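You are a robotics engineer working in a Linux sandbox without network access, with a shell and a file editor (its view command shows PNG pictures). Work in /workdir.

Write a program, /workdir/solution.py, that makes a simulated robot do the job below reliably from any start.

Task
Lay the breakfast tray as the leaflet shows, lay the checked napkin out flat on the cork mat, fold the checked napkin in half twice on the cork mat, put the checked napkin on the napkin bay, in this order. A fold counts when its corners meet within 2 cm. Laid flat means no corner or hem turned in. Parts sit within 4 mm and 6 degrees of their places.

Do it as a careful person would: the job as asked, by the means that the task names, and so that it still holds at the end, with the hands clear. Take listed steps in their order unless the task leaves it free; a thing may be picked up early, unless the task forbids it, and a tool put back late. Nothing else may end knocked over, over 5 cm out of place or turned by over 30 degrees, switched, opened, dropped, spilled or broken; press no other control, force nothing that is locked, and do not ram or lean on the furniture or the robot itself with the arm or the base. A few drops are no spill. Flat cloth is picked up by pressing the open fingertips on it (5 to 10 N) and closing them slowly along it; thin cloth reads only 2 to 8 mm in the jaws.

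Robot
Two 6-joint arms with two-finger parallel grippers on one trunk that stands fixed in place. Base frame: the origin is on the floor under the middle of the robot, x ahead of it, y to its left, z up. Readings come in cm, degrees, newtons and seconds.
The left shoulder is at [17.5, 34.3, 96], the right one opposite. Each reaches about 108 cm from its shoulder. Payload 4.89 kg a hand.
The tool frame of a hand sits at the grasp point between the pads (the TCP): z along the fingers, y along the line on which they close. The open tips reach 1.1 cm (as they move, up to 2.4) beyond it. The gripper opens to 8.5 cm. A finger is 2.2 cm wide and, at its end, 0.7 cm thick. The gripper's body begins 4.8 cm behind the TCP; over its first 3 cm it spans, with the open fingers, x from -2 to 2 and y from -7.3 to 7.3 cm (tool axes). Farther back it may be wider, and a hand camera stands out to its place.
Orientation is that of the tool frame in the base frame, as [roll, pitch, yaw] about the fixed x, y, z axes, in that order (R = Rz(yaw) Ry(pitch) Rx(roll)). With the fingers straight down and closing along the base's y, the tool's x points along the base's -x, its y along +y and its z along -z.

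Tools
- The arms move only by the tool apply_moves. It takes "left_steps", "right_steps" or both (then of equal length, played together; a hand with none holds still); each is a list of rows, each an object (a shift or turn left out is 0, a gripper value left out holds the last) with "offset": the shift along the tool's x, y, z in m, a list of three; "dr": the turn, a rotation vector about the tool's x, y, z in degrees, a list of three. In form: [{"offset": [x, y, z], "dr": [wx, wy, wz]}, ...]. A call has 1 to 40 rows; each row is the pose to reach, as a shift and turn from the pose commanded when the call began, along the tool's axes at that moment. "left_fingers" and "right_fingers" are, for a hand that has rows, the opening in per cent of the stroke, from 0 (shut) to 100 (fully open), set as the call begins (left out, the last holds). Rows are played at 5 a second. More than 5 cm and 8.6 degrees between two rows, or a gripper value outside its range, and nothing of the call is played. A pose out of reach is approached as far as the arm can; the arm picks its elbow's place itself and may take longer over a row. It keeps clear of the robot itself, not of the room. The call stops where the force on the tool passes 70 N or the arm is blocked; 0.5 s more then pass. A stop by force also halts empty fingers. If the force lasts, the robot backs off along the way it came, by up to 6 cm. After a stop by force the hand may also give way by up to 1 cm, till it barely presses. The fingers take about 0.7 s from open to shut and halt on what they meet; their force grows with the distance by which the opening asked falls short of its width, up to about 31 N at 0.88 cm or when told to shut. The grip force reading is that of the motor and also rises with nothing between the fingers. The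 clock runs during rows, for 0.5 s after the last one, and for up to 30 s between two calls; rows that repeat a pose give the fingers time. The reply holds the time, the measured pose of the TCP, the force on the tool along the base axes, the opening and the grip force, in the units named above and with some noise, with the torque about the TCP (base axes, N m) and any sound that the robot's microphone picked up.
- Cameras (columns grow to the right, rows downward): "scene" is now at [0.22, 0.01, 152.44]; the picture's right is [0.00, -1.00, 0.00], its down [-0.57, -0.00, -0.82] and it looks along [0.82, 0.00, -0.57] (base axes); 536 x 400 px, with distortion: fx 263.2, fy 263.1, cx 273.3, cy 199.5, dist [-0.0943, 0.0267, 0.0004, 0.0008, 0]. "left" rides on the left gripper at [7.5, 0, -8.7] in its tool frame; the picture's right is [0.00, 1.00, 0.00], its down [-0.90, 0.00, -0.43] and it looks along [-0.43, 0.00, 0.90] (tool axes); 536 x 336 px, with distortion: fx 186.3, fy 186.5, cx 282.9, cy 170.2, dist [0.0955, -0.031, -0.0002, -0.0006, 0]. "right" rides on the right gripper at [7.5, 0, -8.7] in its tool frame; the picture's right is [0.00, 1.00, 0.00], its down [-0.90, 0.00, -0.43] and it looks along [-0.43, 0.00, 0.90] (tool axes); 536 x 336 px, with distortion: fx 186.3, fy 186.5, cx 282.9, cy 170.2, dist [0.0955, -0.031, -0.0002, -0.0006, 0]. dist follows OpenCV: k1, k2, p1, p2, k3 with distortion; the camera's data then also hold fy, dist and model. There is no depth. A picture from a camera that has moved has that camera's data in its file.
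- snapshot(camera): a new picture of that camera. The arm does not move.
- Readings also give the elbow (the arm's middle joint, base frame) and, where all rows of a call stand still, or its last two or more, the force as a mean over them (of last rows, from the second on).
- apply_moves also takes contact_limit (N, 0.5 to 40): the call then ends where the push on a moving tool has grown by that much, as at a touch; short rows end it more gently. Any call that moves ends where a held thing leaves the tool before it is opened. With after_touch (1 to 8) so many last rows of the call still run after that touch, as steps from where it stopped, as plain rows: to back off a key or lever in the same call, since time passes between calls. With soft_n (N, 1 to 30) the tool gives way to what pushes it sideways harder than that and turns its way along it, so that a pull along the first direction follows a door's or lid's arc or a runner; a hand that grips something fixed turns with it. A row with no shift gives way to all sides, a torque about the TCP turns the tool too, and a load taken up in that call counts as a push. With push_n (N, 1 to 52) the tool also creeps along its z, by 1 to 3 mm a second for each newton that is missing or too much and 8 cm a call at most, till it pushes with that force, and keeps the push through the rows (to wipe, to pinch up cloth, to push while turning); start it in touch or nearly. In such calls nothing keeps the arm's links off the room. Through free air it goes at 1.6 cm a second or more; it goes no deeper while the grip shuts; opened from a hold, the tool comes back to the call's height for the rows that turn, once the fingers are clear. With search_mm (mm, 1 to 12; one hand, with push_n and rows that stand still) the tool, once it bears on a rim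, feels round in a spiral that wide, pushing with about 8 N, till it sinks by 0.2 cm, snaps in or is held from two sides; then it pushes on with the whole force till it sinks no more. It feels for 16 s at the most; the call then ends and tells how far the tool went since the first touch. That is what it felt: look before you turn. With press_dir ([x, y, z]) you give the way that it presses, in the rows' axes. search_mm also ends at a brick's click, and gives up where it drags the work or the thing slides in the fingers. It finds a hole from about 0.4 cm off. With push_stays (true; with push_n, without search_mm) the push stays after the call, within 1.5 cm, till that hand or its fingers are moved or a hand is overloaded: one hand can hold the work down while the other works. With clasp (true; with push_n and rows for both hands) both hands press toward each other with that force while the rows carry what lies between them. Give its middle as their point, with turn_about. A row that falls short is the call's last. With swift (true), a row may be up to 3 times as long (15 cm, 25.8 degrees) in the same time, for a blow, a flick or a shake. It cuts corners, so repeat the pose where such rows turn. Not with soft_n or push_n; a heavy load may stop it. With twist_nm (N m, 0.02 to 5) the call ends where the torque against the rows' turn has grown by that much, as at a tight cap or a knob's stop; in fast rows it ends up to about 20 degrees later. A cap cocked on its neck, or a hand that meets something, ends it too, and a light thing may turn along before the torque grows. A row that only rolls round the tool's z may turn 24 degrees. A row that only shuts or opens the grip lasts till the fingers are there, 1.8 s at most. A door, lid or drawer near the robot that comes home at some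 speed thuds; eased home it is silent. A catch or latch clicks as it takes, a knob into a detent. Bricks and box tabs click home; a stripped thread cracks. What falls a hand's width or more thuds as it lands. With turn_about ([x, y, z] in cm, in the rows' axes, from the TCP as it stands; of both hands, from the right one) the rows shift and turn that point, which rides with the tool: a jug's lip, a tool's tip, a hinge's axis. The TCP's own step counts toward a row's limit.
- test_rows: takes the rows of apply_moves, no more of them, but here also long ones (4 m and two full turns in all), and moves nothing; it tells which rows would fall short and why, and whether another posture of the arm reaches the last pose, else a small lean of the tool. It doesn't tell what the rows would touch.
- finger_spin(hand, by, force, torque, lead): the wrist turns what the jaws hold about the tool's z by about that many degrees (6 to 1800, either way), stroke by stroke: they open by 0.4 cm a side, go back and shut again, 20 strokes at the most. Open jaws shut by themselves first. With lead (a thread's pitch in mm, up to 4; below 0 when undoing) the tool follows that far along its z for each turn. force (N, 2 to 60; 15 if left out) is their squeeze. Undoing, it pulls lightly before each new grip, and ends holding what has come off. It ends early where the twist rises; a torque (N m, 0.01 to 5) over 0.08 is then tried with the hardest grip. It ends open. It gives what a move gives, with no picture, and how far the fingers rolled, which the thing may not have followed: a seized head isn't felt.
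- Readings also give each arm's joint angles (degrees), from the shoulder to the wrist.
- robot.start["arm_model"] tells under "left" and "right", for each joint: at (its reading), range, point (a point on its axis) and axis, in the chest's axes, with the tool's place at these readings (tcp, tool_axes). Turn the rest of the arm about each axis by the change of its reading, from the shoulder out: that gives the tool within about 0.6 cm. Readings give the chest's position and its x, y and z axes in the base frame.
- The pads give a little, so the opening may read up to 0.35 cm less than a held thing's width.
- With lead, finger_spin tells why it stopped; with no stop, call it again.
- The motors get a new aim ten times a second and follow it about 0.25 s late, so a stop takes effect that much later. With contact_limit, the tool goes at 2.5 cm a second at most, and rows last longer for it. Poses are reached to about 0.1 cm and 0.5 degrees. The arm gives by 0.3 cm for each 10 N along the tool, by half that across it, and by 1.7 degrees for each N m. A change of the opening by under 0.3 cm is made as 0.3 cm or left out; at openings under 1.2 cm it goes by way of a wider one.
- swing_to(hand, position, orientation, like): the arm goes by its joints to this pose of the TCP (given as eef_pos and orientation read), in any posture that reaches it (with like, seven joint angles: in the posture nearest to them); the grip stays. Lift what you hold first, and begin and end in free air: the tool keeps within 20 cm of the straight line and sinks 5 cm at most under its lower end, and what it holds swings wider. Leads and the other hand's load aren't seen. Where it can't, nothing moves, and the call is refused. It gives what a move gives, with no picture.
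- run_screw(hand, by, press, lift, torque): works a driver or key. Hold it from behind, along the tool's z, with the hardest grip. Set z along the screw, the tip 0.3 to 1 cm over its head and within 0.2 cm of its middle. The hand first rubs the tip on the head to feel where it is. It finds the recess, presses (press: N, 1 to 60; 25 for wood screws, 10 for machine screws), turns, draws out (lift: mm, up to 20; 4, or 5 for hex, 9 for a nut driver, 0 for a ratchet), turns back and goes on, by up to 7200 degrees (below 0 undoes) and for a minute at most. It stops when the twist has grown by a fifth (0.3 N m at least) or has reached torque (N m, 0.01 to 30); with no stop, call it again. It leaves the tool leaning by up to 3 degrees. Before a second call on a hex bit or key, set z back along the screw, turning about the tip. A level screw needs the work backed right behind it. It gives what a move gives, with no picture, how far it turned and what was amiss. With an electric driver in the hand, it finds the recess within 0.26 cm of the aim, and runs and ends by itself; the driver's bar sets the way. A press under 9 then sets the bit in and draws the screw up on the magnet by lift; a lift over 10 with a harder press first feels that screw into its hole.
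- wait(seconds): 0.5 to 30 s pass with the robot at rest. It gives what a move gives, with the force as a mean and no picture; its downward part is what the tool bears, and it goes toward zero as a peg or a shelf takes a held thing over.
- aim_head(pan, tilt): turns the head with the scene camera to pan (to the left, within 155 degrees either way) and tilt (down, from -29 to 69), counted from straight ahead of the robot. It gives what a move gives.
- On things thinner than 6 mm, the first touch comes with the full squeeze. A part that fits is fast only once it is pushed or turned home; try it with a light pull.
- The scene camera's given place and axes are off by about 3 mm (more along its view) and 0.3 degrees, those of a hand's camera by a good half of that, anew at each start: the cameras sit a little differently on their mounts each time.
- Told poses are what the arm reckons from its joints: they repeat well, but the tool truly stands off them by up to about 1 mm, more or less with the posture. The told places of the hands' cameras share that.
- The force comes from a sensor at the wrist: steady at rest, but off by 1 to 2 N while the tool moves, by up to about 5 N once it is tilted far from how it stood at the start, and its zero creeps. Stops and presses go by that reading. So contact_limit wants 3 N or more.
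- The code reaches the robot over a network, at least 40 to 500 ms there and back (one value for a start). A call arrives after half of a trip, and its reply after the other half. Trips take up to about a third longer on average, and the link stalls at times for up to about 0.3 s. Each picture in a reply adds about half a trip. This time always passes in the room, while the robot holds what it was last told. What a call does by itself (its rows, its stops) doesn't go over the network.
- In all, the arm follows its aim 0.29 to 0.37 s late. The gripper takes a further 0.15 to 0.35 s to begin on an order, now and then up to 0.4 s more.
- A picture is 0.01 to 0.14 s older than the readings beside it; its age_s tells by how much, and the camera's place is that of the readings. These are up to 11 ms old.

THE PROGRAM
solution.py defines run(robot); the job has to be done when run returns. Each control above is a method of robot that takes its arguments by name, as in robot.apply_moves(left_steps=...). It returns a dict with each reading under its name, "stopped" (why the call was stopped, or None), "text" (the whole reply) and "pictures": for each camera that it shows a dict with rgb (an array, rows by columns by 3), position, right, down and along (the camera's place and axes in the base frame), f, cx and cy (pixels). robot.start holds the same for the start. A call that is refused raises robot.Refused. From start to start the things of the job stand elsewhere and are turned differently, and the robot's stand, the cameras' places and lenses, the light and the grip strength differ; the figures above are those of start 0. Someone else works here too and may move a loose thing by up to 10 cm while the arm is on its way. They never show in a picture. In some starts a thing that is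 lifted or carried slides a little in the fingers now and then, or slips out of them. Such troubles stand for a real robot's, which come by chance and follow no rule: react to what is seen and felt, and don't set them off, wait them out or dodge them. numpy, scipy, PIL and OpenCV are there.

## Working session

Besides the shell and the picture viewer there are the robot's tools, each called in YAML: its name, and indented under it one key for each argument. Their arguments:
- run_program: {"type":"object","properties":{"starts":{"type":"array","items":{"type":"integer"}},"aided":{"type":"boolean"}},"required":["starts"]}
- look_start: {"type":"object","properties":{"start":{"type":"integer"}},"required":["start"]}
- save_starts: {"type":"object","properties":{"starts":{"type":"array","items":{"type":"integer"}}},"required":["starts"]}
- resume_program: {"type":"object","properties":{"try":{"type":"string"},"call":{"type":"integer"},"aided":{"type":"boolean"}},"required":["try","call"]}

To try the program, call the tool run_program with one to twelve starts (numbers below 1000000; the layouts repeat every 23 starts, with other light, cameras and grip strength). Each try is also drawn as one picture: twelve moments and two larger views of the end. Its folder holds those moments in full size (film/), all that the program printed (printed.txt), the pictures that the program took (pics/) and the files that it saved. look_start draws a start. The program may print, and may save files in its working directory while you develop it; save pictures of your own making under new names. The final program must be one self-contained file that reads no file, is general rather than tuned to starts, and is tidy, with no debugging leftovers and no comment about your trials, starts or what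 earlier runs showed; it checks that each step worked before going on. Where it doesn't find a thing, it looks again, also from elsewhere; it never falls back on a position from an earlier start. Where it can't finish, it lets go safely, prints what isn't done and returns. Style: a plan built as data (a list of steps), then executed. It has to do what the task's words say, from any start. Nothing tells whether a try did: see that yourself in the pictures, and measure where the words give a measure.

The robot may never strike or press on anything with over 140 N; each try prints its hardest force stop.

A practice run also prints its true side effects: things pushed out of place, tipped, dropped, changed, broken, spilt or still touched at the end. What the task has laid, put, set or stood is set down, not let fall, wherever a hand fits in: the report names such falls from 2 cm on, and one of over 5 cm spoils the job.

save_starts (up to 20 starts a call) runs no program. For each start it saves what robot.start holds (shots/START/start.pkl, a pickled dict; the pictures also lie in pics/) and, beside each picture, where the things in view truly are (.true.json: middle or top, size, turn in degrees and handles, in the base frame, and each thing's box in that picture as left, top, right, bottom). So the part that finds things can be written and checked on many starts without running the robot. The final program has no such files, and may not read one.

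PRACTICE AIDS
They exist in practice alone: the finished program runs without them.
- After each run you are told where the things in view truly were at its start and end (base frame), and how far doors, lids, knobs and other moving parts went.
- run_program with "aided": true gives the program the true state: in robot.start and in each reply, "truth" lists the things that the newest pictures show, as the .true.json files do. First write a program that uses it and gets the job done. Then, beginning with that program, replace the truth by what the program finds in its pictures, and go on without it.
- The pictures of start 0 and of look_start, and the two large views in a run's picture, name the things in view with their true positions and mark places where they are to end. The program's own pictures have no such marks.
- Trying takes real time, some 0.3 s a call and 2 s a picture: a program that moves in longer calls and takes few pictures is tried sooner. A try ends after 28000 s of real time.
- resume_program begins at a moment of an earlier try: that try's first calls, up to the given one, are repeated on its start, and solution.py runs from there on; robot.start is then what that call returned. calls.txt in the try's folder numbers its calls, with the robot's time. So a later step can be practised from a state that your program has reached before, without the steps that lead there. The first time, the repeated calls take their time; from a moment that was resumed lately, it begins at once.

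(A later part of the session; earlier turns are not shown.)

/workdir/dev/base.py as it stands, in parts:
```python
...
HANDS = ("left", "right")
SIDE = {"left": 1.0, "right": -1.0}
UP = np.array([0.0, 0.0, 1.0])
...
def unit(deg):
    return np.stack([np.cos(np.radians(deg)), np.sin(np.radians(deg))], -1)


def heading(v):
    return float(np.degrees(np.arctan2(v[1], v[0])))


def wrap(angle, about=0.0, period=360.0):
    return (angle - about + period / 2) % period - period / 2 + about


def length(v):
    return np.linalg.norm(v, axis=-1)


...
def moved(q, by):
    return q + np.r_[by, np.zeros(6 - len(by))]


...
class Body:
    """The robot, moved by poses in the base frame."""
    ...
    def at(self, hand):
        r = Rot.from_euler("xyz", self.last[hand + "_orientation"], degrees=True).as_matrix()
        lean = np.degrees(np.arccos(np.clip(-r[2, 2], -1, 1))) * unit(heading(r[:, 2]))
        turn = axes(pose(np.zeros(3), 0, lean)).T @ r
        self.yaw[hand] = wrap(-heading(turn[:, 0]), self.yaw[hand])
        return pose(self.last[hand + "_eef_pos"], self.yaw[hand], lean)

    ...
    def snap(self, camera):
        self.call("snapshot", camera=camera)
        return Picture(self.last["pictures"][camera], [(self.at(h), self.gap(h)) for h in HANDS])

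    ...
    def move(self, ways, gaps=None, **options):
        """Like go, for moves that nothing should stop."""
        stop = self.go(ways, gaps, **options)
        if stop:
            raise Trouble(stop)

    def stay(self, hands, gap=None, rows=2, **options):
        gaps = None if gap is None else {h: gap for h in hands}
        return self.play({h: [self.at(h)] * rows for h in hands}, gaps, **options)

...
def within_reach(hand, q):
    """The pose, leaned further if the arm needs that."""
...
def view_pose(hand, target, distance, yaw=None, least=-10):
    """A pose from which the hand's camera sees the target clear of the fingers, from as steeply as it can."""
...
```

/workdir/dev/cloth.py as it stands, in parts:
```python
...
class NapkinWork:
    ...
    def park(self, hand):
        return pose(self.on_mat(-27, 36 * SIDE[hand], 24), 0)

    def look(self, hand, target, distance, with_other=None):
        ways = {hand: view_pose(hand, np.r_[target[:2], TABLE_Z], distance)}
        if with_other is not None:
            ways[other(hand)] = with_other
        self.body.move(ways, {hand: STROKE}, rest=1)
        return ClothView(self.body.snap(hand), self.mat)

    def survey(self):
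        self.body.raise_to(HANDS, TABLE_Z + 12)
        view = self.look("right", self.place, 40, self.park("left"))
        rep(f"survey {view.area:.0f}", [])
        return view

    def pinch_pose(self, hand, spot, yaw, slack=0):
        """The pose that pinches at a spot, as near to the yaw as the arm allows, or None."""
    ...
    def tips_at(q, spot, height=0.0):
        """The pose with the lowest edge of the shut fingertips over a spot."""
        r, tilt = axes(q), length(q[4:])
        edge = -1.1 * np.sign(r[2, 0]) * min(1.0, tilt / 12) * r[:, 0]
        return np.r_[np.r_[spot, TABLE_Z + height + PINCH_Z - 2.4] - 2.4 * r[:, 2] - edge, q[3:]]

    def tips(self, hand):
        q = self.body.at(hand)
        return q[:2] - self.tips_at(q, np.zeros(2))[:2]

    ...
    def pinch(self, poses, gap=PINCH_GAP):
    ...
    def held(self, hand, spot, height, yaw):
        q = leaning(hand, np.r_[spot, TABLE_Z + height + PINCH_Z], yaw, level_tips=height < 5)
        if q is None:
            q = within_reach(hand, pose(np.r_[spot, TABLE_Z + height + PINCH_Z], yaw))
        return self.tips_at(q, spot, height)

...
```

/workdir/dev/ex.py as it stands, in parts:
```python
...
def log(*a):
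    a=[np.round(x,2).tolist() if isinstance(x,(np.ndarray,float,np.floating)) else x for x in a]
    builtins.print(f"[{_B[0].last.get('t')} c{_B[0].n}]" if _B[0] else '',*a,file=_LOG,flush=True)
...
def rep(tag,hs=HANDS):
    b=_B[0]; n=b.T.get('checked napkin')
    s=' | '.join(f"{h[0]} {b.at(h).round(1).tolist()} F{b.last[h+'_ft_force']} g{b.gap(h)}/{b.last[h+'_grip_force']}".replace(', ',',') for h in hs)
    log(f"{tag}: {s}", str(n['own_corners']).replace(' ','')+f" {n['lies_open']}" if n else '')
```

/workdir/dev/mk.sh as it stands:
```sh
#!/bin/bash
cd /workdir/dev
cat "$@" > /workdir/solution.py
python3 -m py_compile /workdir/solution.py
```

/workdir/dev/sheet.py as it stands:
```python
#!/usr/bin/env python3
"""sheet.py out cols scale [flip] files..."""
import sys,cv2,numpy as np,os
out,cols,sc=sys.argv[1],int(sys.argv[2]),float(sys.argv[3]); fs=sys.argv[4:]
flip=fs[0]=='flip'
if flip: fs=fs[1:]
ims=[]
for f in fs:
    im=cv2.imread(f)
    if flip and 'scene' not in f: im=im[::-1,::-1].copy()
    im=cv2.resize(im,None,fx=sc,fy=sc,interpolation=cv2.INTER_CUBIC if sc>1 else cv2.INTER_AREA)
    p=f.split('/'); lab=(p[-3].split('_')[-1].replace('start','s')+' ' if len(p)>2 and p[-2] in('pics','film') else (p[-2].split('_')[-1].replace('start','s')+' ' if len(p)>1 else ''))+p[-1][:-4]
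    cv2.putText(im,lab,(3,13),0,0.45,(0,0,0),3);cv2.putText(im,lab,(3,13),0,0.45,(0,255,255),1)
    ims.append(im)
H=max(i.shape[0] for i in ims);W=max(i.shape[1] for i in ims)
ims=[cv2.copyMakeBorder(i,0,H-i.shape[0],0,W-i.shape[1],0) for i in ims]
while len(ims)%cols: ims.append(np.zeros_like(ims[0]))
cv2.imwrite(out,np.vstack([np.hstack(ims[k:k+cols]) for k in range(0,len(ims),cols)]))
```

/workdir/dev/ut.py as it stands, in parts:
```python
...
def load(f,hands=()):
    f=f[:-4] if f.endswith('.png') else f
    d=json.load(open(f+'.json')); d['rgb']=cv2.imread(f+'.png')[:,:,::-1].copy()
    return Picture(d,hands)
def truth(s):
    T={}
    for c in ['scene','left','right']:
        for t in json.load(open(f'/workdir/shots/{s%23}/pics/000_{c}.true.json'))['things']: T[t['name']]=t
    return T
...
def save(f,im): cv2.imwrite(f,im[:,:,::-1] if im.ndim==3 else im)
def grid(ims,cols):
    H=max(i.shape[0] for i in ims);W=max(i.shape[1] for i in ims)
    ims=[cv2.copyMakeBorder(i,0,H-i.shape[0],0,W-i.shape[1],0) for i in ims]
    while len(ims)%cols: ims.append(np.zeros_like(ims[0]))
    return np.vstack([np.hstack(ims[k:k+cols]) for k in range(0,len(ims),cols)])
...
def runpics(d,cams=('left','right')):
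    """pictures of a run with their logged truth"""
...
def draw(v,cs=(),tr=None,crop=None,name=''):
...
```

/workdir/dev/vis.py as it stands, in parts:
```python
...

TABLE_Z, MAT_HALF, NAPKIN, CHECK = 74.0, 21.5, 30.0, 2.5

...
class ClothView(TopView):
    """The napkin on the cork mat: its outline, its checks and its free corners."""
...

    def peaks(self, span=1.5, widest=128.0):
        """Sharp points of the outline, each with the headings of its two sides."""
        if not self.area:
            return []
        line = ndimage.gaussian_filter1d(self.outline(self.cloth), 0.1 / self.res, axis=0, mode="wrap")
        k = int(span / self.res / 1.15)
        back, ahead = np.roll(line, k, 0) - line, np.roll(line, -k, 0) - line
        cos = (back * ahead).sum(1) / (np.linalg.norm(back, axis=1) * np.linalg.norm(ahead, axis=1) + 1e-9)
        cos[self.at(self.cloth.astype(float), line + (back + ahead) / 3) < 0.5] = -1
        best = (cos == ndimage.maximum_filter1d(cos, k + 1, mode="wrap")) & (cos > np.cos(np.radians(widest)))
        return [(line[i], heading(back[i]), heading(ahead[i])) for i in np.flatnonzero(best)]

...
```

View /workdir/tmp/z.png

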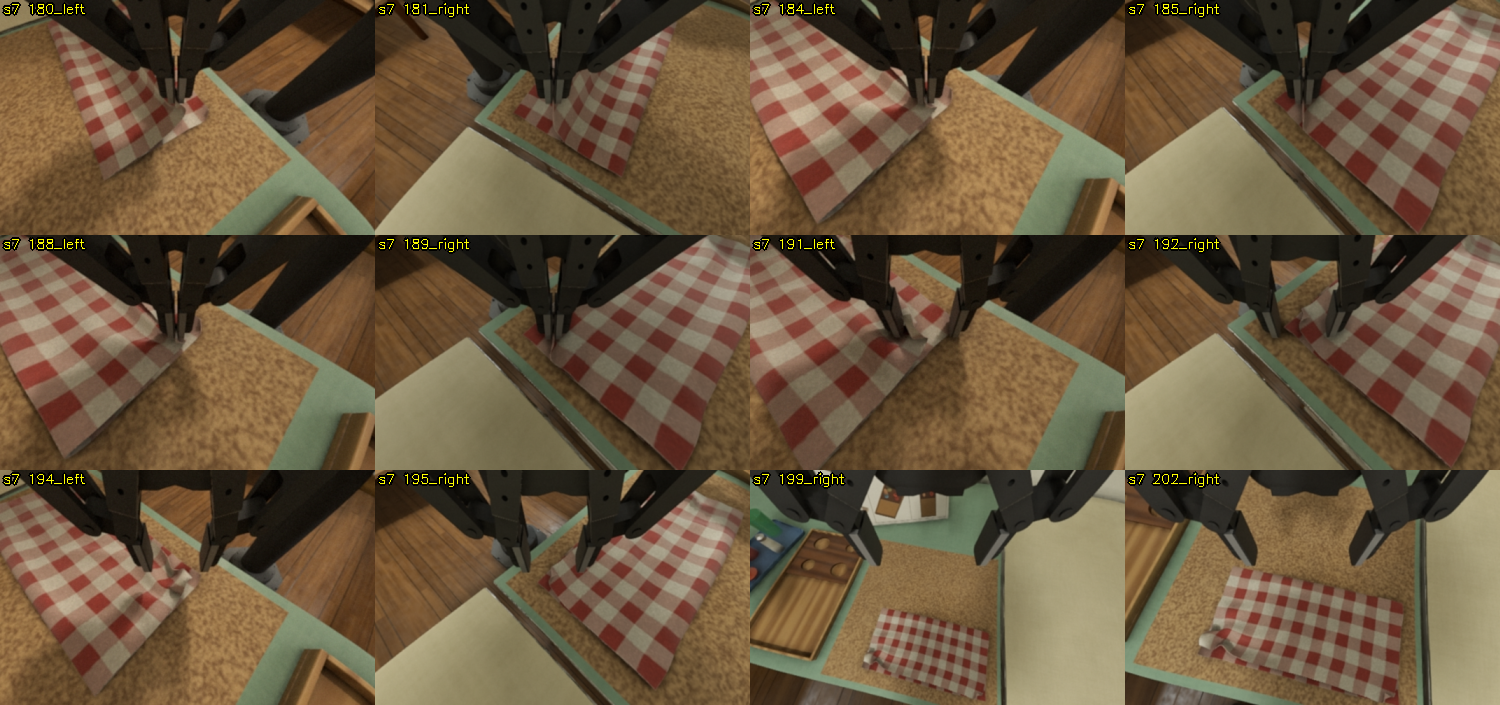

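```bash
cd /workdir
cat > dev/e10.py <<'E'

def run(robot):
    b = Body(robot)
    b.snap('scene')
    M=np.array([85,-17.])
    w=NapkinWork(b,M)
    def corners():
        b.snap('scene')
        return np.array(b.T['checked napkin']['own_corners'])
    def shots(tag,hs=HANDS):
        for h in hs: b.snap(h)
        rep(tag,hs)
    try:
        C=corners()[:,:2]
        across=(C[3]-C[2])/length(C[3]-C[2]); ahead=np.array([across[1],-across[0]]); turn=heading(ahead)
        mid=C[2]+15*ahead+15.2*across
        qs={h:w.pinch_pose(h,mid+SIDE[h]*13*across,turn-90*SIDE[h]) for h in HANDS}
        b.move({h:within_reach(h,moved(q,8*UP)) for h,q in qs.items()})
        w.pinch(qs,5.0); shots('held')
        def pair(x,z): return {h:w.held(h,np.array([x,-19+SIDE[h]*13]),z,-90*SIDE[h]) for h in HANDS}
        def along(ps): return {h:[p[h] for p in ps] for h in HANDS}
        b.move(along([pair(78,8),pair(70,17)]),step=3,rest=2); shots('hung')
        b.move(along([pair(71,13),pair(75,9),pair(80,4),pair(84,0.8)]),step=2,rest=1); shots('laid')
        b.stay(HANDS,4,rows=5); shots('open')
        b.move({h:moved(b.at(h),8*UP) for h in HANDS}); shots('clear')
        w.survey()
        C=corners()[:,:2]
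        mid=C.mean(0)+[7.3,0]
        h='right'
        q=w.pinch_pose(h,mid,0)
        b.move({h:moved(q,8*UP),'left':view_pose('left',np.r_[mid,80],40,least=30)})
        w.pinch({h:q},5.0); shots('held')
        one=lambda y,z: w.held(h,np.array([mid[0],y]),z,0)
        b.move({h:[one(mid[1]-2,8),one(-27,17)]},step=3,rest=2); shots('hung')
        b.move({h:[one(-26,13),one(-22,9),one(-17,4),one(-13,1.0)]},step=2,rest=1); shots('laid')
        b.stay([h],4,rows=5); shots('open')
        b.move({h:moved(b.at(h),8*UP)}); shots('clear')
    except Exception: print(traceback.format_exc()[-300:])
E
cd dev; ./mk.sh base.py vis.py ex.py cloth.py e10.py
```

```text
(no output)
```

resume_program:
  try: "009_start7"
  call: 135
  aided: true

```text
start 7: the program ran to its end; ended at 330 s after 36 calls; force stops 0; side effects: bt napkin is still touched; picture: runs/014_start7/film.png
truly, at the start (base frame, cm): juice glass middle [100.3, 40.7, 78.2], turned -10.0 degrees; salt shaker middle [94.3, 35.2, 77.6], turned -10.0 degrees; marmalade pot middle [90.0, 42.7, 76.6], turned -10.0 degrees; egg cup middle [80.0, 44.8, 76.3], turned -10.0 degrees; marmalade pot lid middle [83.6, 37.9, 75.8], turned -10.0 degrees; boiled egg middle [72.3, 40.0, 77.5], turned -10.0 degrees; checked napkin middle [92.3, -18.9, 76.2], its own corners [[86.8, -18.8, 74.1], [96.8, -26.9, 74.4], [91.0, -24.7, 77.2], [86.3, -8.1, 74.1]], 18% lying open; cork mat top [85.0, -17.0, 74.0], turned -90.0 degrees; napkin bay top [76.6, 17.5, 74.6], turned -90.0 degrees
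truly, at the end (base frame, cm): juice glass middle [100.3, 40.7, 78.2], turned -10.0 degrees; salt shaker middle [94.3, 35.2, 77.6], turned -10.0 degrees; marmalade pot middle [90.0, 42.7, 76.6], turned -10.0 degrees; egg cup middle [80.0, 44.8, 76.3], turned -10.0 degrees; marmalade pot lid middle [83.6, 37.9, 75.8], turned -10.0 degrees; boiled egg middle [72.3, 40.0, 77.5], turned -10.0 degrees; checked napkin middle [79.6, -22.8, 75.9], its own corners [[79.4, -16.5, 74.1], [75.8, -29.7, 74.5], [74.3, -28.5, 74.1], [76.7, -19.8, 74.1]], 21% lying open; cork mat top [85.0, -17.0, 74.0], turned -90.0 degrees; napkin bay top [76.6, 17.5, 74.6], turned -90.0 degrees; breakfast tray middle [85.0, 17.5, 74.9], turned -90.0 degrees
n.py", line 642, in run
    b.move({h:[one(-26,13),one(-22,9),one(-17,4),one(-13,1.0)]},step=2,rest=1); shots('laid')
    ~~~~~~^^^^^^^^^^^^^^^^^^^^^^^^^^^^^^^^^^^^^^^^^^^^^^^^^^^^^^^^^^^^^^^^^^^^
  File "solution.py", line 197, in move
    raise Trouble(stop)
<run_path>.Trouble: the arm fell short
```

```bash
cd /workdir; cut -c1-290 runs/014_start7/log.txt; python3 dev/sheet.py tmp/z.png 5 0.58 flip $(ls runs/014_start7/pics/*.png | grep -v scene | grep -v /000_| tail -21 | grep -v xxx | sed '7,8d')
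```

```text
[289.6 c5] pushed: l [81.2,-7.3,76.1,-91.7,-0.0,-0.1] F[-0.1,0.5,3.6] g5.08/0.8 | r [80.4,-33.3,76.2,88.1,0.1,0.1] F[0.2,0.2,4.0] g5.0/0.5 [[96.1,-5.0,75.5],[95.6,-34.1,74.4],[65.3,-35.0,74.3],[66.3,-4.0,75.3]] 0.99
[295.2 c7] pinched: l [81.2,-7.3,77.5,-91.7,-0.5,-0.2] F[-0.3,0.2,-0.3] g0.2/35.6 | r [80.4,-33.3,77.7,88.0,-0.1,-0.3] F[0.2,0.3,-0.1] g0.85/36.0 [[93.6,-3.7,75.0],[93.7,-33.7,74.4],[67.5,-34.8,74.4],[68.8,-3.8,75.3]] 0.86
[295.2 c9] held: l [81.2,-7.3,77.5,-91.7,-0.5,-0.2] F[-0.3,0.2,-0.3] g0.2/35.6 | r [80.4,-33.3,77.7,88.0,-0.1,-0.3] F[0.2,0.3,-0.1] g0.85/36.0 [[93.6,-3.7,75.0],[93.7,-33.7,74.4],[67.5,-34.8,74.4],[68.8,-3.7,75.3]] 0.86
[298.5 c12] hung: l [69.9,-6.1,93.6,-90.2,0.2,0.2] F[0.5,0.5,-0.1] g0.2/35.8 | r [69.9,-32.0,93.6,89.9,0.1,0.2] F[0.7,0.4,-0.2] g0.85/35.9 [[72.8,-2.8,79.2],[70.9,-32.0,77.6],[70.0,-33.9,78.3],[69.8,-2.7,78.6]] 0.1
[302.6 c15] laid: l [84.0,-6.2,77.5,-89.8,0.0,-4.0] F[0.4,0.3,0.6] g0.2/35.7 | r [84.0,-32.0,77.5,89.9,-0.0,-0.3] F[0.1,-0.1,0.3] g0.85/35.5 [[72.5,-1.8,74.1],[71.9,-32.0,74.1],[71.1,-33.7,74.1],[71.9,-3.2,75.2]] 0.47
[305.5 c18] open: l [84.0,-6.2,77.5,-89.8,0.0,-3.9] F[0.5,0.0,0.6] g4.0/0.0 | r [84.0,-32.0,77.5,89.9,-0.0,-0.3] F[0.4,0.0,0.4] g4.03/0.0 [[72.5,-1.8,74.1],[71.9,-32.0,74.1],[71.0,-33.6,74.1],[71.9,-3.2,75.2]] 0.48
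[307.2 c21] clear: l [84.0,-6.1,85.5,-89.8,0.1,-3.9] F[0.4,0.7,-0.3] g4.0/0.1 | r [84.0,-32.1,85.5,89.9,0.1,-0.3] F[0.0,0.2,0.2] g4.03/0.2 [[72.5,-1.8,74.1],[71.9,-32.0,74.1],[71.0,-33.6,74.1],[71.9,-3.2,75.2]] 0.49
[312.5 c24] survey 485:  [[72.5,-1.8,74.1],[71.9,-32.0,74.1],[71.0,-33.6,74.1],[71.9,-3.2,75.2]] 0.49
[319.0 c28] pushed: r [79.2,-17.6,76.2,-0.1,0.2,0.1] F[-0.7,0.9,6.3] g5.04/1.3 [[72.5,-1.8,74.1],[71.9,-32.0,74.1],[71.1,-33.6,74.1],[71.9,-3.2,75.2]] 0.49
[322.9 c30] pinched: r [79.2,-17.6,77.7,-0.2,0.4,0.5] F[0.0,0.1,0.1] g0.92/34.2 [[72.7,-3.1,74.1],[71.7,-30.4,74.1],[71.0,-31.9,74.1],[72.3,-4.9,75.2]] 0.44
[322.9 c32] held: l [66.3,-11.0,107.0,-27.2,26.6,-13.7] F[0.9,-0.5,-1.2] g4.0/0.1 | r [79.2,-17.6,77.7,-0.2,0.4,0.5] F[0.0,0.1,0.1] g0.92/34.2 [[72.7,-3.1,74.1],[71.7,-30.4,74.1],[71.0,-31.9,74.1],[72.3,-4.9,75.2]] 0.44
[326.1 c35] hung: l [66.3,-11.0,107.0,-27.2,26.6,-13.7] F[1.6,-0.9,-0.6] g4.0/0.1 | r [79.2,-26.9,93.7,-0.2,-0.1,-0.1] F[0.5,0.5,-0.3] g0.92/34.2 [[79.0,-17.5,74.1],[75.7,-29.6,74.6],[74.4,-29.6,75.8],[74.5,-23.9,78.5]] 0.15
[329.5 c36]    SHORT {'right': ([79.1, -13.0, 77.6, 0.0, 0.0, 0.0], [79.1, -16.2, 80.0, 0.3, -0.1, -0.1])} ['right hand out of reach, approached as far as the arm can: row 11 (row 11: the arm would meet the other arm; short by 0.6 cm and 0.0 degrees)', "right joints allow a turn about the 
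```

View /workdir/tmp/z.png

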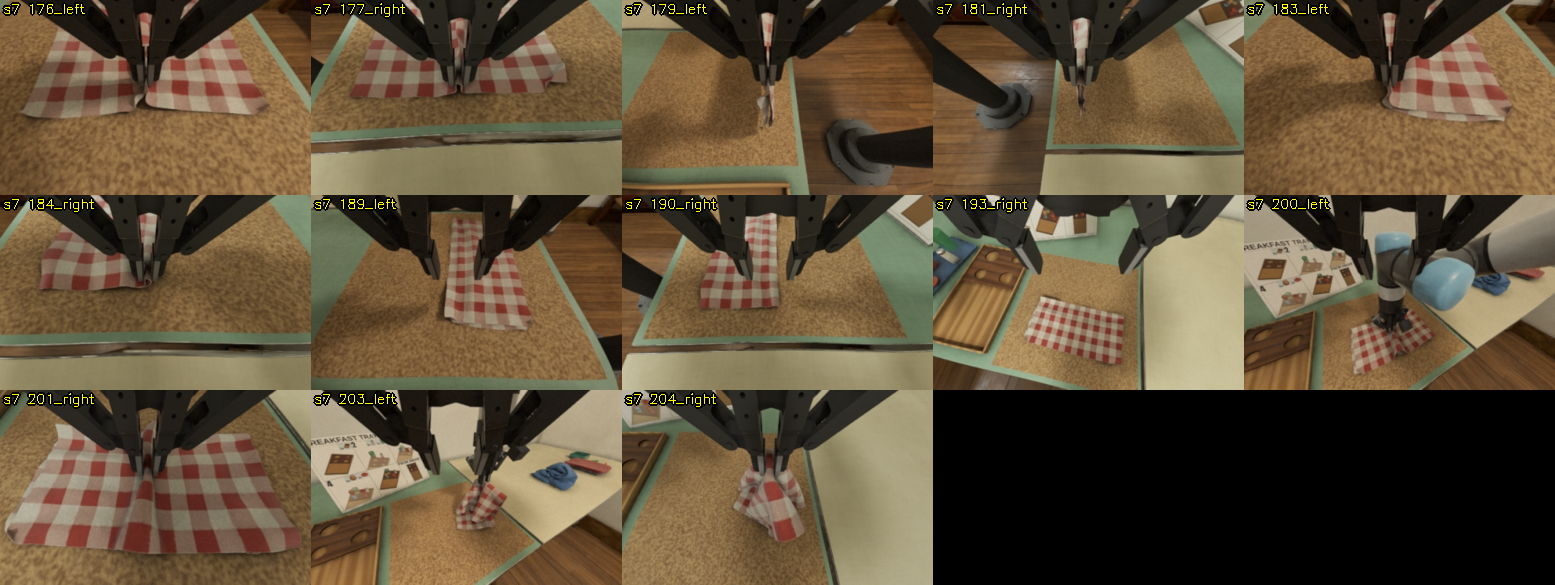

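```bash
cd /workdir; python3 - <<'E'
import json,numpy as np
for r in ['014','011','013']:
  T=json.load(open(f'runs/{r}_start7/truths.json')); last=None
  for t in T:
    n=[x for x in t['truth'] if x['name']=='checked napkin']
    if n and n[0]!=last and 0.4<n[0]['lies_open']<0.55:
        n=n[0]; C=np.array(n['corners']); O=np.array(n['own_corners'])
        s=(r,n['corners'],np.linalg.norm(C[:,None]-O[None],axis=-1).min(1).round(1).tolist(),n['top_z'])
        if s[2]!=last: print(t['n'],*s)
        last=s[2]
E
python3 - <<'E'
import cv2,numpy as np
fs=['176_left','177_right','183_left','184_right','189_left','190_right']
ims=[cv2.imread(f'/workdir/runs/014_start7/pics/{f}.png')[::-1,::-1][70:250,130:400] for f in fs]
ims=[np.clip(cv2.resize(i,None,fx=1.9,fy=1.9,interpolation=cv2.INTER_CUBIC)*1.6,0,255).astype(np.uint8) for i in ims]
cv2.imwrite('/workdir/tmp/z.png',np.vstack([np.hstack(ims[0::2]),np.hstack(ims[1::2])]))
E
```

```text
14 014 [[84.9, -3.8, 74.4], [72.5, -1.8, 74.1], [71.1, -33.7, 74.1], [84.4, -33.7, 76.2]] [12.6, 0.0, 0.0, 12.8] 76.7
17 014 [[85.9, -3.2, 76.2], [72.5, -1.8, 74.1], [71.0, -33.6, 74.1], [86.0, -33.6, 74.1]] [13.6, 0.0, 0.0, 14.2] 76.2
20 014 [[86.1, -3.1, 76.0], [72.5, -1.8, 74.1], [71.0, -33.6, 74.1], [86.0, -33.6, 74.1]] [13.8, 0.0, 0.0, 14.2] 76.0
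31 014 [[86.3, -4.9, 76.0], [72.7, -3.2, 74.1], [71.0, -31.9, 74.1], [86.1, -32.1, 74.1]] [13.8, 0.0, 0.0, 14.5] 77.4
13 011 [[95.2, -4.4, 74.6], [82.5, -3.0, 74.3], [81.1, -34.4, 74.1], [94.2, -33.3, 74.4]] [1.3, 8.0, 10.1, 0.0] 81.6
17 011 [[95.5, -4.3, 74.5], [82.7, -2.8, 74.1], [81.1, -34.4, 74.1], [94.2, -33.3, 74.3]] [1.2, 9.1, 11.3, 0.0] 77.4
20 011 [[95.5, -4.4, 74.3], [82.7, -2.7, 74.1], [81.1, -34.4, 74.1], [95.6, -33.1, 75.8]] [1.2, 9.7, 13.0, 1.3] 77.0
31 011 [[83.6, -4.0, 74.3], [80.6, -33.0, 74.1], [94.5, -32.5, 75.5], [94.8, -2.1, 74.6]] [8.6, 12.7, 1.4, 0.0] 76.8
34 011 [[83.7, -4.0, 74.3], [80.6, -32.9, 74.1], [94.4, -32.5, 75.5], [94.8, -2.1, 74.6]] [8.5, 12.7, 1.3, 0.0] 76.8
12 013 [[67.9, -5.2, 75.3], [66.3, -36.1, 74.3], [81.7, -36.6, 74.1], [82.5, -5.1, 74.1]] [0.0, 0.0, 12.1, 12.8] 81.1
16 013 [[67.2, -5.7, 75.3], [65.7, -36.6, 74.4], [80.9, -37.0, 74.5], [81.3, -5.4, 75.2]] [0.0, 0.0, 13.2, 11.8] 76.7
20 013 [[81.2, -5.4, 75.3], [67.9, -5.3, 74.4], [65.9, -36.8, 74.1], [80.9, -37.0, 74.4]] [11.7, 1.4, 0.0, 13.2] 76.3
23 013 [[82.0, -4.7, 74.1], [66.7, -5.0, 74.0], [66.6, -35.8, 74.4], [81.6, -36.2, 74.4]] [11.9, 0.0, 0.0, 14.0] 77.0
26 013 [[82.1, -4.6, 74.1], [66.9, -5.3, 75.2], [66.6, -35.8, 74.3], [81.6, -36.2, 74.4]] [13.9, 0.0, 0.0, 14.0] 76.5
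```

View /workdir/tmp/z.png

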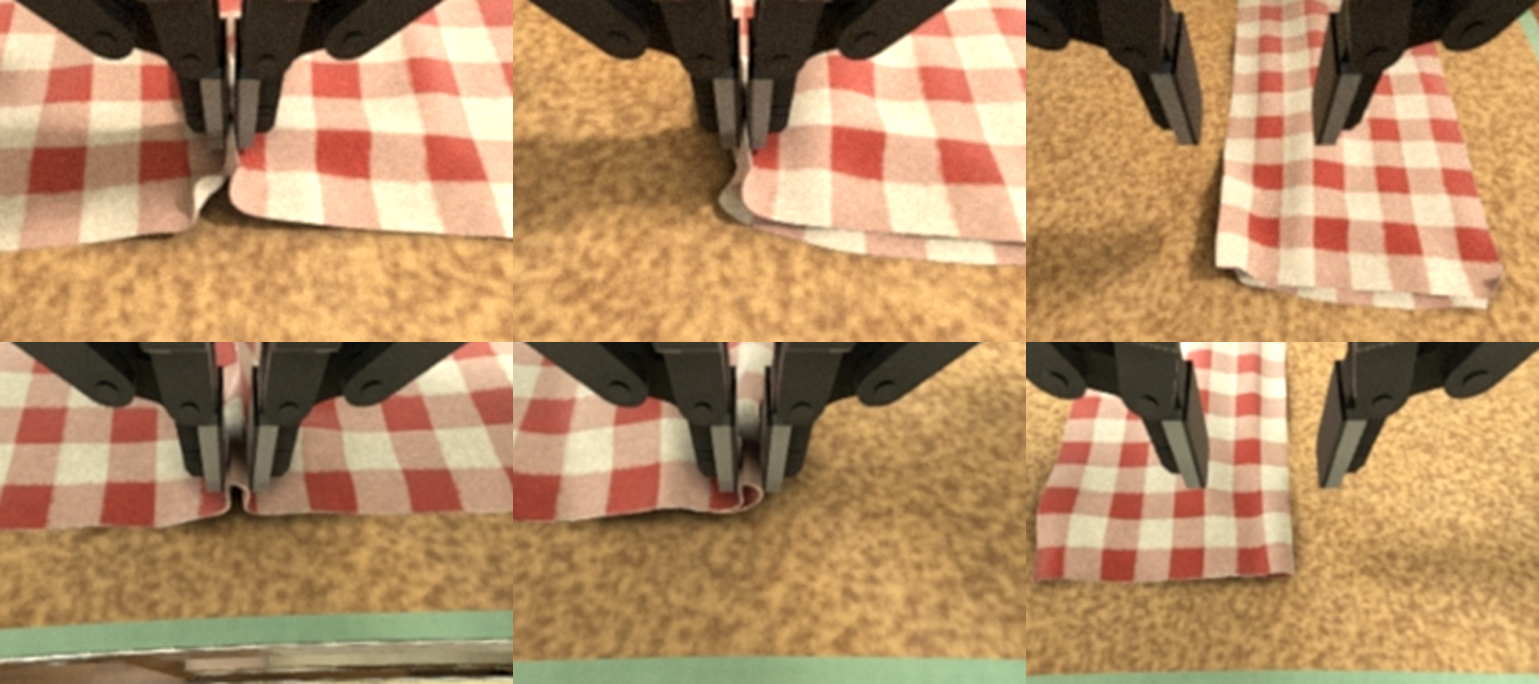

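```bash
cd /workdir/dev; cat > t1.py <<'E'
from ut import *
ims=[]
for d,n in [('014_start7',24),('012_start7',3),('009_start13',40)]:
  for p in runpics('/workdir/runs/'+d):
    if p.t['n']!=n: continue
    v=ClothView(p,p.M,p.M[:2]+[-4,-1],24)
    m=ndimage.binary_erosion(v.cloth,iterations=10); xy=v.xy[m][::3]; r=v.red[m][::3]; r=r-r.mean()
    out=[]
    for a0 in (0,90):
        best=max((abs((r*np.exp(-2j*np.pi*(xy@unit(a))/P)).mean()),a,P) for a in np.arange(a0-8,a0+8,1.) for P in np.arange(4.6,5.8,0.05))
        f=lambda q:-abs((r*np.exp(-2j*np.pi*(xy@unit(q[0]))/q[1])).mean())
        s=optimize.minimize(f,best[1:],method='Nelder-Mead'); out.append((s.x.round(3),round(-s.fun,3)))
    print(d,v.area,out,p.T['checked napkin']['own_corners'])
    ims.append(draw(v,[],p.T['checked napkin']['own_corners']))
save('../tmp/z.png',grid(ims,3))
E
python3 t1.py
```

```text
014_start7 485.3900000000001 [(array([-0.512,  3.864]), np.float64(0.097)), (array([89.61 ,  4.862]), np.float64(0.017))] [[72.5, -1.8, 74.1], [71.9, -32.0, 74.1], [71.0, -33.6, 74.1], [71.9, -3.2, 75.2]]
012_start7 978.8400000000001 [(array([-1.099,  4.918]), np.float64(0.017)), (array([89.096,  4.903]), np.float64(0.017))] [[96.1, -5.0, 75.5], [95.6, -34.1, 74.4], [65.3, -35.0, 74.3], [66.3, -4.0, 75.3]]
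009_start13 923.9600000000002 [(array([-1.972,  4.865]), np.float64(0.017)), (array([90.389,  4.871]), np.float64(0.015))] [[95.1, 6.8, 75.2], [93.9, -17.0, 75.2], [64.2, -18.3, 74.3], [65.9, 13.0, 74.1]]
```

View /workdir/tmp/z.png

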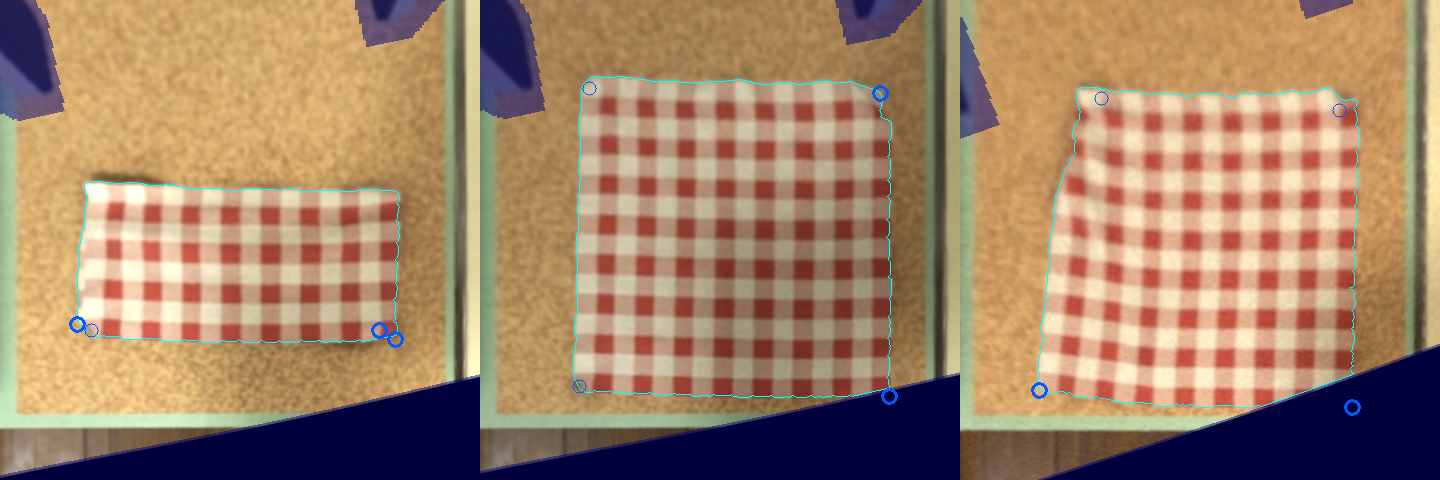

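```bash
cd /workdir/dev; cat > t1.py <<'E'
from ut import *
ims=[]
for d in sorted(glob.glob('/workdir/runs/00[789]_start*')):
  try: ps=[p for p in runpics(d) if p.pos[2]>98 and 'checked napkin' in p.T]
  except Exception as e: print(d,e); continue
  if not ps: continue
  p=max(ps,key=lambda p:p.T['checked napkin']['lies_open'])
  v=ClothView(p,p.M,p.M[:2]+[-4,-1],24)
  m=ndimage.binary_erosion(v.cloth,iterations=10); xy=v.xy[m][::11]; r=v.red[m][::11]; r=r-r.mean()
  out=[]
  for a0 in (0,90):
        best=max((abs((r*np.exp(-2j*np.pi*(xy@unit(a))/P)).mean()),a,P) for a in np.arange(a0-45,a0+45,2.) for P in np.arange(3.2,5.8,0.1))
        f=lambda q:-abs((r*np.exp(-2j*np.pi*(xy@unit(q[0]))/q[1])).mean())
        s=optimize.minimize(f,best[1:],method='Nelder-Mead'); out.append((*s.x.round(2).tolist(),round(float(-s.fun),3)))
  print(d[-11:],round(v.area),p.T['checked napkin']['lies_open'],out)
E
python3 t1.py; python3 - <<'E'
import sys; sys.path.insert(0,'/workdir/dev')
from ut import *
print({tuple(truth(s)['napkin bay']['size']) for s in range(23)})
print([(s,truth(s)['cork mat']['top'][:2]) for s in range(23) if 'cork mat' in truth(s)])
E
```

```text
/007_start0 273 0.27 [(6.94, 3.95, 0.066), (99.89, 4.39, 0.069)]
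/007_start1 395 0.41 [(18.76, 3.59, 0.047), (110.21, 4.04, 0.062)]
/007_start2 323 0.31 [(-19.55, 3.96, 0.076), (71.35, 4.36, 0.075)]
/007_start3 239 0.26 [(-3.69, 3.45, 0.044), (72.4, 5.0, 0.055)]
/007_start4 329 0.33 [(-15.45, 3.84, 0.052), (83.15, 4.49, 0.07)]
/007_start5 220 0.27 [(-26.99, 3.62, 0.064), (68.5, 4.4, 0.053)]
008_start10 358 0.33 [(33.77, 3.92, 0.06), (116.05, 4.25, 0.054)]
008_start11 408 0.41 [(-5.07, 4.03, 0.068), (82.89, 3.73, 0.068)]
008_start12 404 0.4 [(13.36, 3.94, 0.084), (91.11, 3.62, 0.074)]
008_start13 183 0.18 [(37.19, 3.17, 0.042), (81.29, 4.41, 0.05)]
/008_start6 595 0.58 [(21.39, 4.02, 0.06), (105.68, 3.88, 0.062)]
/008_start7 667 0.64 [(16.54, 4.09, 0.062), (103.92, 3.97, 0.065)]
/008_start8 455 0.46 [(36.49, 3.97, 0.102), (129.35, 4.19, 0.103)]
/008_start9 599 0.59 [(18.12, 3.99, 0.065), (102.34, 3.87, 0.066)]
/009_start0 953 0.97 [(-1.62, 3.95, 0.105), (87.73, 3.9, 0.105)]
009_start13 924 0.93 [(-2.01, 3.92, 0.087), (88.39, 3.89, 0.094)]
009_start15 970 0.98 [(0.55, 3.95, 0.099), (91.35, 3.91, 0.101)]
/009_start2 971 0.99 [(1.09, 3.99, 0.107), (91.39, 3.94, 0.106)]
/009_start4 961 0.97 [(-0.4, 3.96, 0.099), (88.39, 3.9, 0.102)]
/009_start7 773 0.78 [(-0.31, 3.92, 0.082), (88.38, 3.88, 0.084)]
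{(19.6, 19.6)}
[(0, [85.0, -7.0]), (1, [85.0, -12.0]), (2, [85.0, -7.0]), (3, [85.0, -17.0]), (4, [85.0, -12.0]), (5, [85.0, -7.0]), (7, [85.0, -17.0]), (8, [85.0, -12.0]), (9, [85.0, -7.0]), (10, [85.0, -7.0]), (11, [85.0, -12.0]), (12, [85.0, -12.0]), (13, [85.0, -2.0]), (14, [85.0, -7.0]), (15, [90.0, -12.0]), (16, [85.0, -7.0]), (17, [85.0, -7.0]), (19, [85.0, -17.0]), (20, [85.0, -7.0]), (21, [85.0, -17.0]), (22, [85.0, -2.0])]
```

```bash
cd /workdir
cd dev; sed -i 's/74.0, 21.5, 30.0, 2.5/74.0, 21.5, 31.2, 1.95/' vis.py
python3 - <<'E'
s=open('vis.py').read()
s=s.replace('''    def peaks(self''','''    def wave(self, headings, about=None, within=None):
        """The stripes that run across each heading: their strength and their phase at the point about."""
        use = self.cloth & self.seen
        if within:
            use &= length(self.xy - about) < within
        skip = max(1, int(0.3 / self.res))
        use, xy, red = (a[::skip, ::skip] for a in (use, self.xy, self.red))
        if use.sum() < 20:
            return np.zeros(np.shape(headings), complex)
        along = (xy[use] - (self.middle if about is None else about)) @ unit(headings).T
        return (red[use] - red[use].mean()) @ np.exp(-1j * np.pi * along / CHECK) / use.sum()

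    def grain(self, about=None, within=None):
        """The heading of the checks' lines that is nearest to straight ahead."""
        best = 0.0
        for steps in (np.arange(-45, 45, 1.5), np.arange(-1.5, 1.5, 0.1)):
            strength = sum(abs(self.wave(best + steps + k, about, within)) for k in (0, 90))
            best += steps[np.argmax(strength)]
        return best

    def on_line(self, point, way, within=5.0):
        """The point, shifted along the heading way onto the nearest line between two rows of checks."""
        phase = np.degrees(np.angle(self.wave(np.array(way), point, within)))
        return point - wrap(phase + 90, 0, 180) / 180 * CHECK * unit(way)

    def peaks(self''')
open('vis.py','w').write(s)
E
cat > t1.py <<'E'
from ut import *
import time
ims=[]
for d in sorted(glob.glob('/workdir/runs/009_start*')):
  ps=[p for p in runpics(d) if p.pos[2]>98 and 'checked napkin' in p.T and p.T['checked napkin']['lies_open']>0.9]
  for p in ps[:3]:
    v=ClothView(p,p.M,p.M[:2]+[-4,-1],24); t=time.time()
    g=v.grain(); c=v.on_line(v.on_line(v.middle,g,12),g+90,12); t=time.time()-t
    im=draw(v,v.corners(),p.T['checked napkin']['own_corners'],None,f"s{p.start} c{p.t['n']} {v.area:.0f} {p.T['checked napkin']['lies_open']}")
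    n=im.shape[0]; P=lambda xy: tuple(int(round(n-1-k)) for k in ((np.array(xy[:2])-v.origin)/v.res)[::-1])
    for a in (g,g+90): cv2.line(im,P(c-15.6*unit(a)),P(c+15.6*unit(a)),(0,0,255),1)
    ims.append(im)
print(len(ims),t)
save('../tmp/z.png',cv2.resize(grid(ims,4),None,fx=.8,fy=.8,interpolation=cv2.INTER_AREA))
E
python3 t1.py
```

```text
12 0.2514333724975586
```

View /workdir/tmp/z.png

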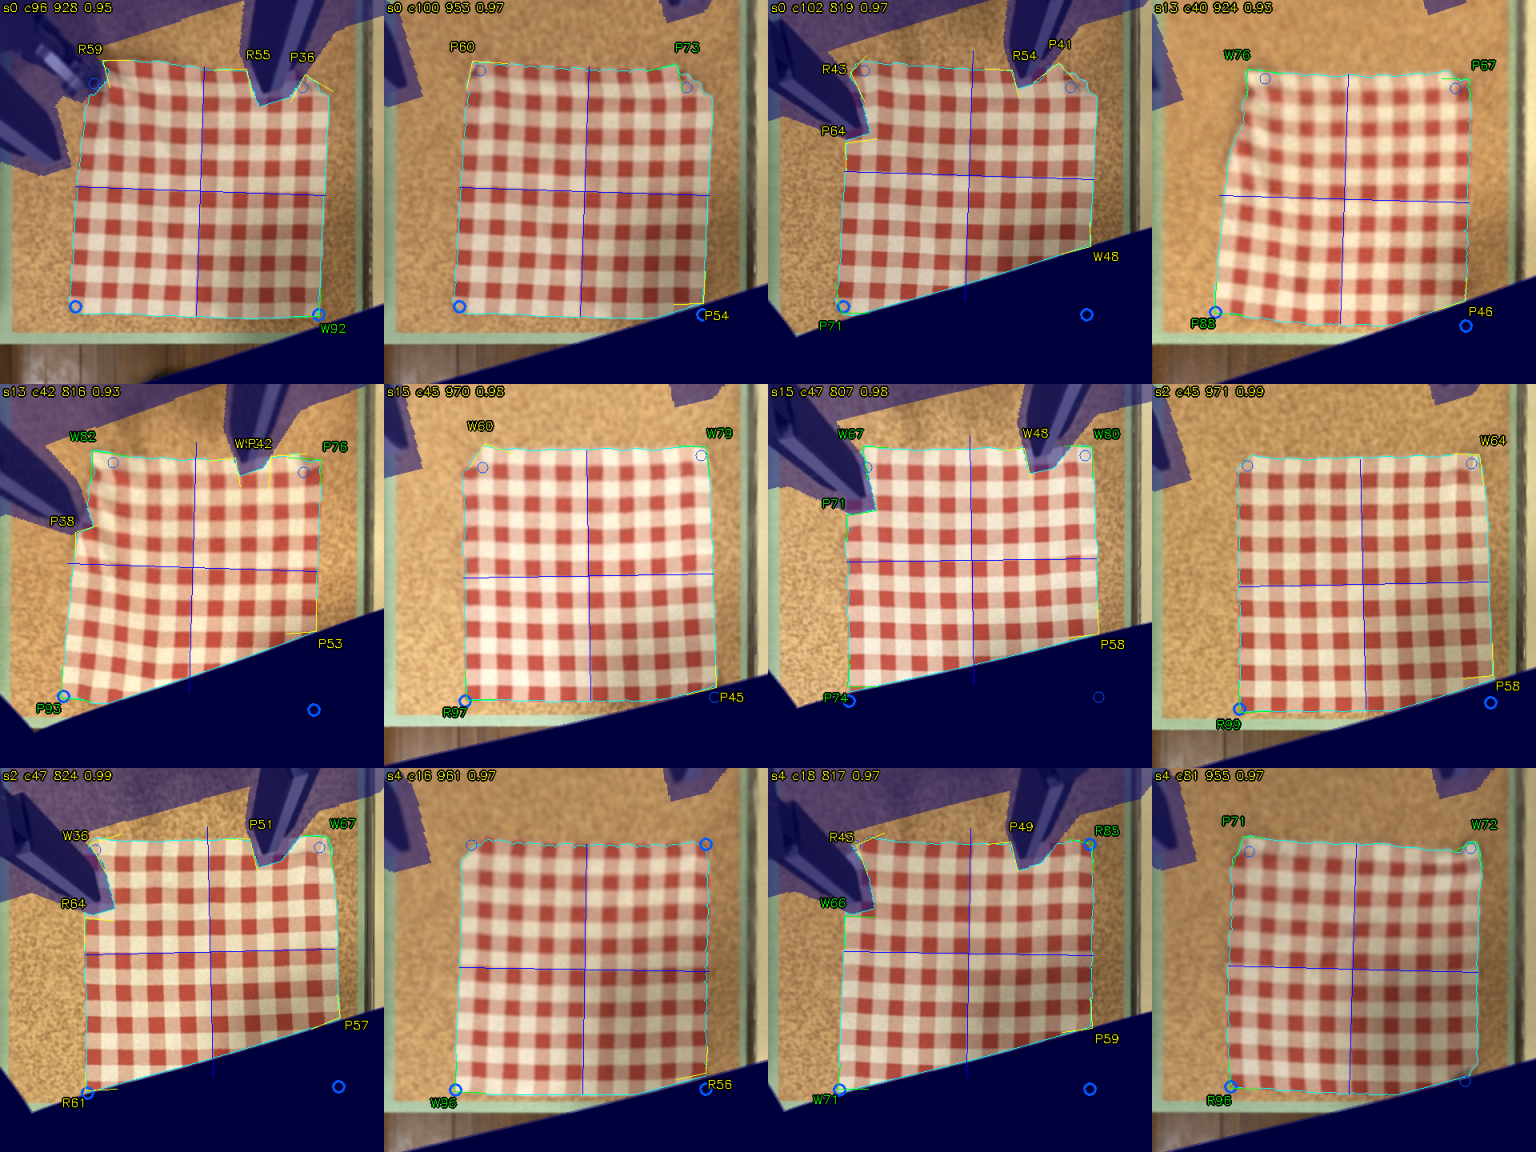

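```bash
cd /workdir/dev; python3 - <<'E'
s=open('cloth.py').read()
s=s.replace('''    def look(self, hand, target, distance, with_other=None):
        ways = {hand: view_pose(hand, np.r_[target[:2], TABLE_Z], distance)}''','''    def look(self, hand, target, distance, with_other=None, yaw=None):
        ways = {hand: view_pose(hand, np.r_[target[:2], TABLE_Z], distance, yaw)}''')
s=s.replace('''self.look("right", self.place, 40, self.park("left"))''','''self.look("right", self.place - [2.5, 0], 43, self.park("left"), 0)''')
open('cloth.py','w').write(s)
E
cat > e10.py <<'E'

def run(robot):
    b = Body(robot)
    b.snap('scene')
    M=np.array(b.T['napkin bay']['top'])[:2]+[8.4,-34.5]
    w=NapkinWork(b,M)
    def shots(tag,hs=HANDS):
        for h in hs: b.snap(h)
        rep(tag,hs)
    try:
        v=w.survey()
        g=v.grain(); mid=v.on_line(v.on_line(v.middle,g,12),g+90,12); ahead,across=unit(g),unit(g+90)
        spots={h:mid+SIDE[h]*13.3*across for h in HANDS}
        qs={h:w.pinch_pose(h,spots[h],g-90*SIDE[h]) for h in HANDS}
        b.move({h:within_reach(h,moved(q,6*UP)) for h,q in qs.items()},{h:8.5 for h in HANDS},rest=1)
        for h in HANDS:
            c=ClothView(b.snap(h),M,spots[h],12,0.07); s=c.on_line(spots[h],g,4); log('line',spots[h],s); qs[h]=w.tips_at(qs[h],s)
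        w.pinch(qs,5.2); shots('held')
        half=length(w.tips('left')-w.tips('right'))/2
        def pair(x,z): return {h:w.held(h,M+[x,-2+SIDE[h]*half],z,-90*SIDE[h]) for h in HANDS}
        def along(ps): return {h:[p[h] for p in ps] for h in HANDS}
        b.move(along([pair(-7,8),pair(-15,17)]),step=3,rest=2); shots('hung')
        b.move(along([pair(-14,13),pair(-10,9),pair(-5,4),pair(-1,0.8)]),step=2,rest=1); shots('laid')
        b.stay(HANDS,4,rows=5)
        b.move({h:moved(b.at(h),8*UP) for h in HANDS}); shots('clear')
        v=w.survey()
        g=v.grain(); mid=v.on_line(v.middle,g+90,12)
        h='right'
        q=w.pinch_pose(h,mid,g)
        b.move({h:moved(q,6*UP),'left':view_pose('left',np.r_[mid,80],48,yaw=-60,least=40)},{h:8.5},rest=1)
        c=ClothView(b.snap(h),M,mid,12,0.07); s=c.on_line(mid,g+90,4); log('line',mid,s); q=w.tips_at(q,s)
        b.move({h:moved(q,-0.6*UP)},step=2); b.stay([h],rows=4,push_n=8); b.stay([h],0,rows=8,push_n=8); shots('shut')
        b.move({h:moved(b.at(h),4*UP)}); shots('held')
        one=lambda y,z: w.held(h,np.array([mid[0],M[1]+y]),z,0)
        b.move({h:[one(-4,8),one(-10,16)]},step=3,rest=2); shots('hung')
        b.move({'left':moved(b.at('left'),[0,10,0])})
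        b.move({h:[one(-9,12),one(-5,8),one(0,4),one(4,1.0)]},step=2,rest=1); shots('laid')
        b.stay([h],5,rows=5)
        b.move({h:moved(b.at(h),8*UP)}); shots('clear')
    except Exception: print(traceback.format_exc()[-300:])
E
./mk.sh base.py vis.py ex.py cloth.py e10.py; sed -n 14,17p ../runs/009_start4/calls.txt
```

```text
14 30.6 s apply_moves
15 33.8 s apply_moves
16 34.0 s snapshot
17 36.2 s apply_moves
```

resume_program:
  try: "009_start4"
  call: 16
  aided: true

```text
start 4: the program ran to its end; ended at 99 s after 46 calls; force stops 0; side effects: none; picture: runs/015_start4/film.png
truly, at the start (base frame, cm): juice glass middle [98.1, 48.2, 78.2], turned 1.0 degrees; salt shaker middle [93.2, 41.6, 77.6], turned 1.0 degrees; marmalade pot middle [87.6, 48.2, 76.6], turned 1.0 degrees; egg cup middle [77.4, 48.4, 76.3], turned 1.0 degrees; marmalade pot lid middle [82.2, 42.2, 75.8], turned 1.0 degrees; boiled egg middle [70.7, 42.3, 77.5], turned 1.0 degrees; checked napkin middle [82.1, -15.5, 75.8], its own corners [[75.9, -15.2, 74.1], [84.4, -24.1, 74.2], [94.5, -18.2, 74.1], [78.9, -3.4, 74.1]], 26% lying open; cork mat top [85.0, -12.0, 74.0], turned -90.0 degrees; napkin bay top [76.6, 22.5, 74.6], turned -90.0 degrees
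truly, at the end (base frame, cm): juice glass middle [98.1, 48.2, 78.2], turned 1.0 degrees; salt shaker middle [93.2, 41.6, 77.6], turned 1.0 degrees; marmalade pot middle [87.6, 48.2, 76.6], turned 1.0 degrees; egg cup middle [77.4, 48.4, 76.3], turned 1.0 degrees; marmalade pot lid middle [82.2, 42.2, 75.8], turned 1.0 degrees; boiled egg middle [70.7, 42.3, 77.5], turned 1.0 degrees; checked napkin middle [78.1, -12.0, 74.6], its own corners [[70.5, -17.5, 74.1], [71.4, -19.7, 75.4], [71.6, -20.8, 74.4], [71.6, -18.0, 74.3]], 26% lying open; cork mat top [85.0, -12.0, 74.0], turned -90.0 degrees; napkin bay top [76.6, 22.5, 74.6], turned -90.0 degrees; breakfast tray middle [85.0, 22.5, 74.9], turned -90.0 degrees
```

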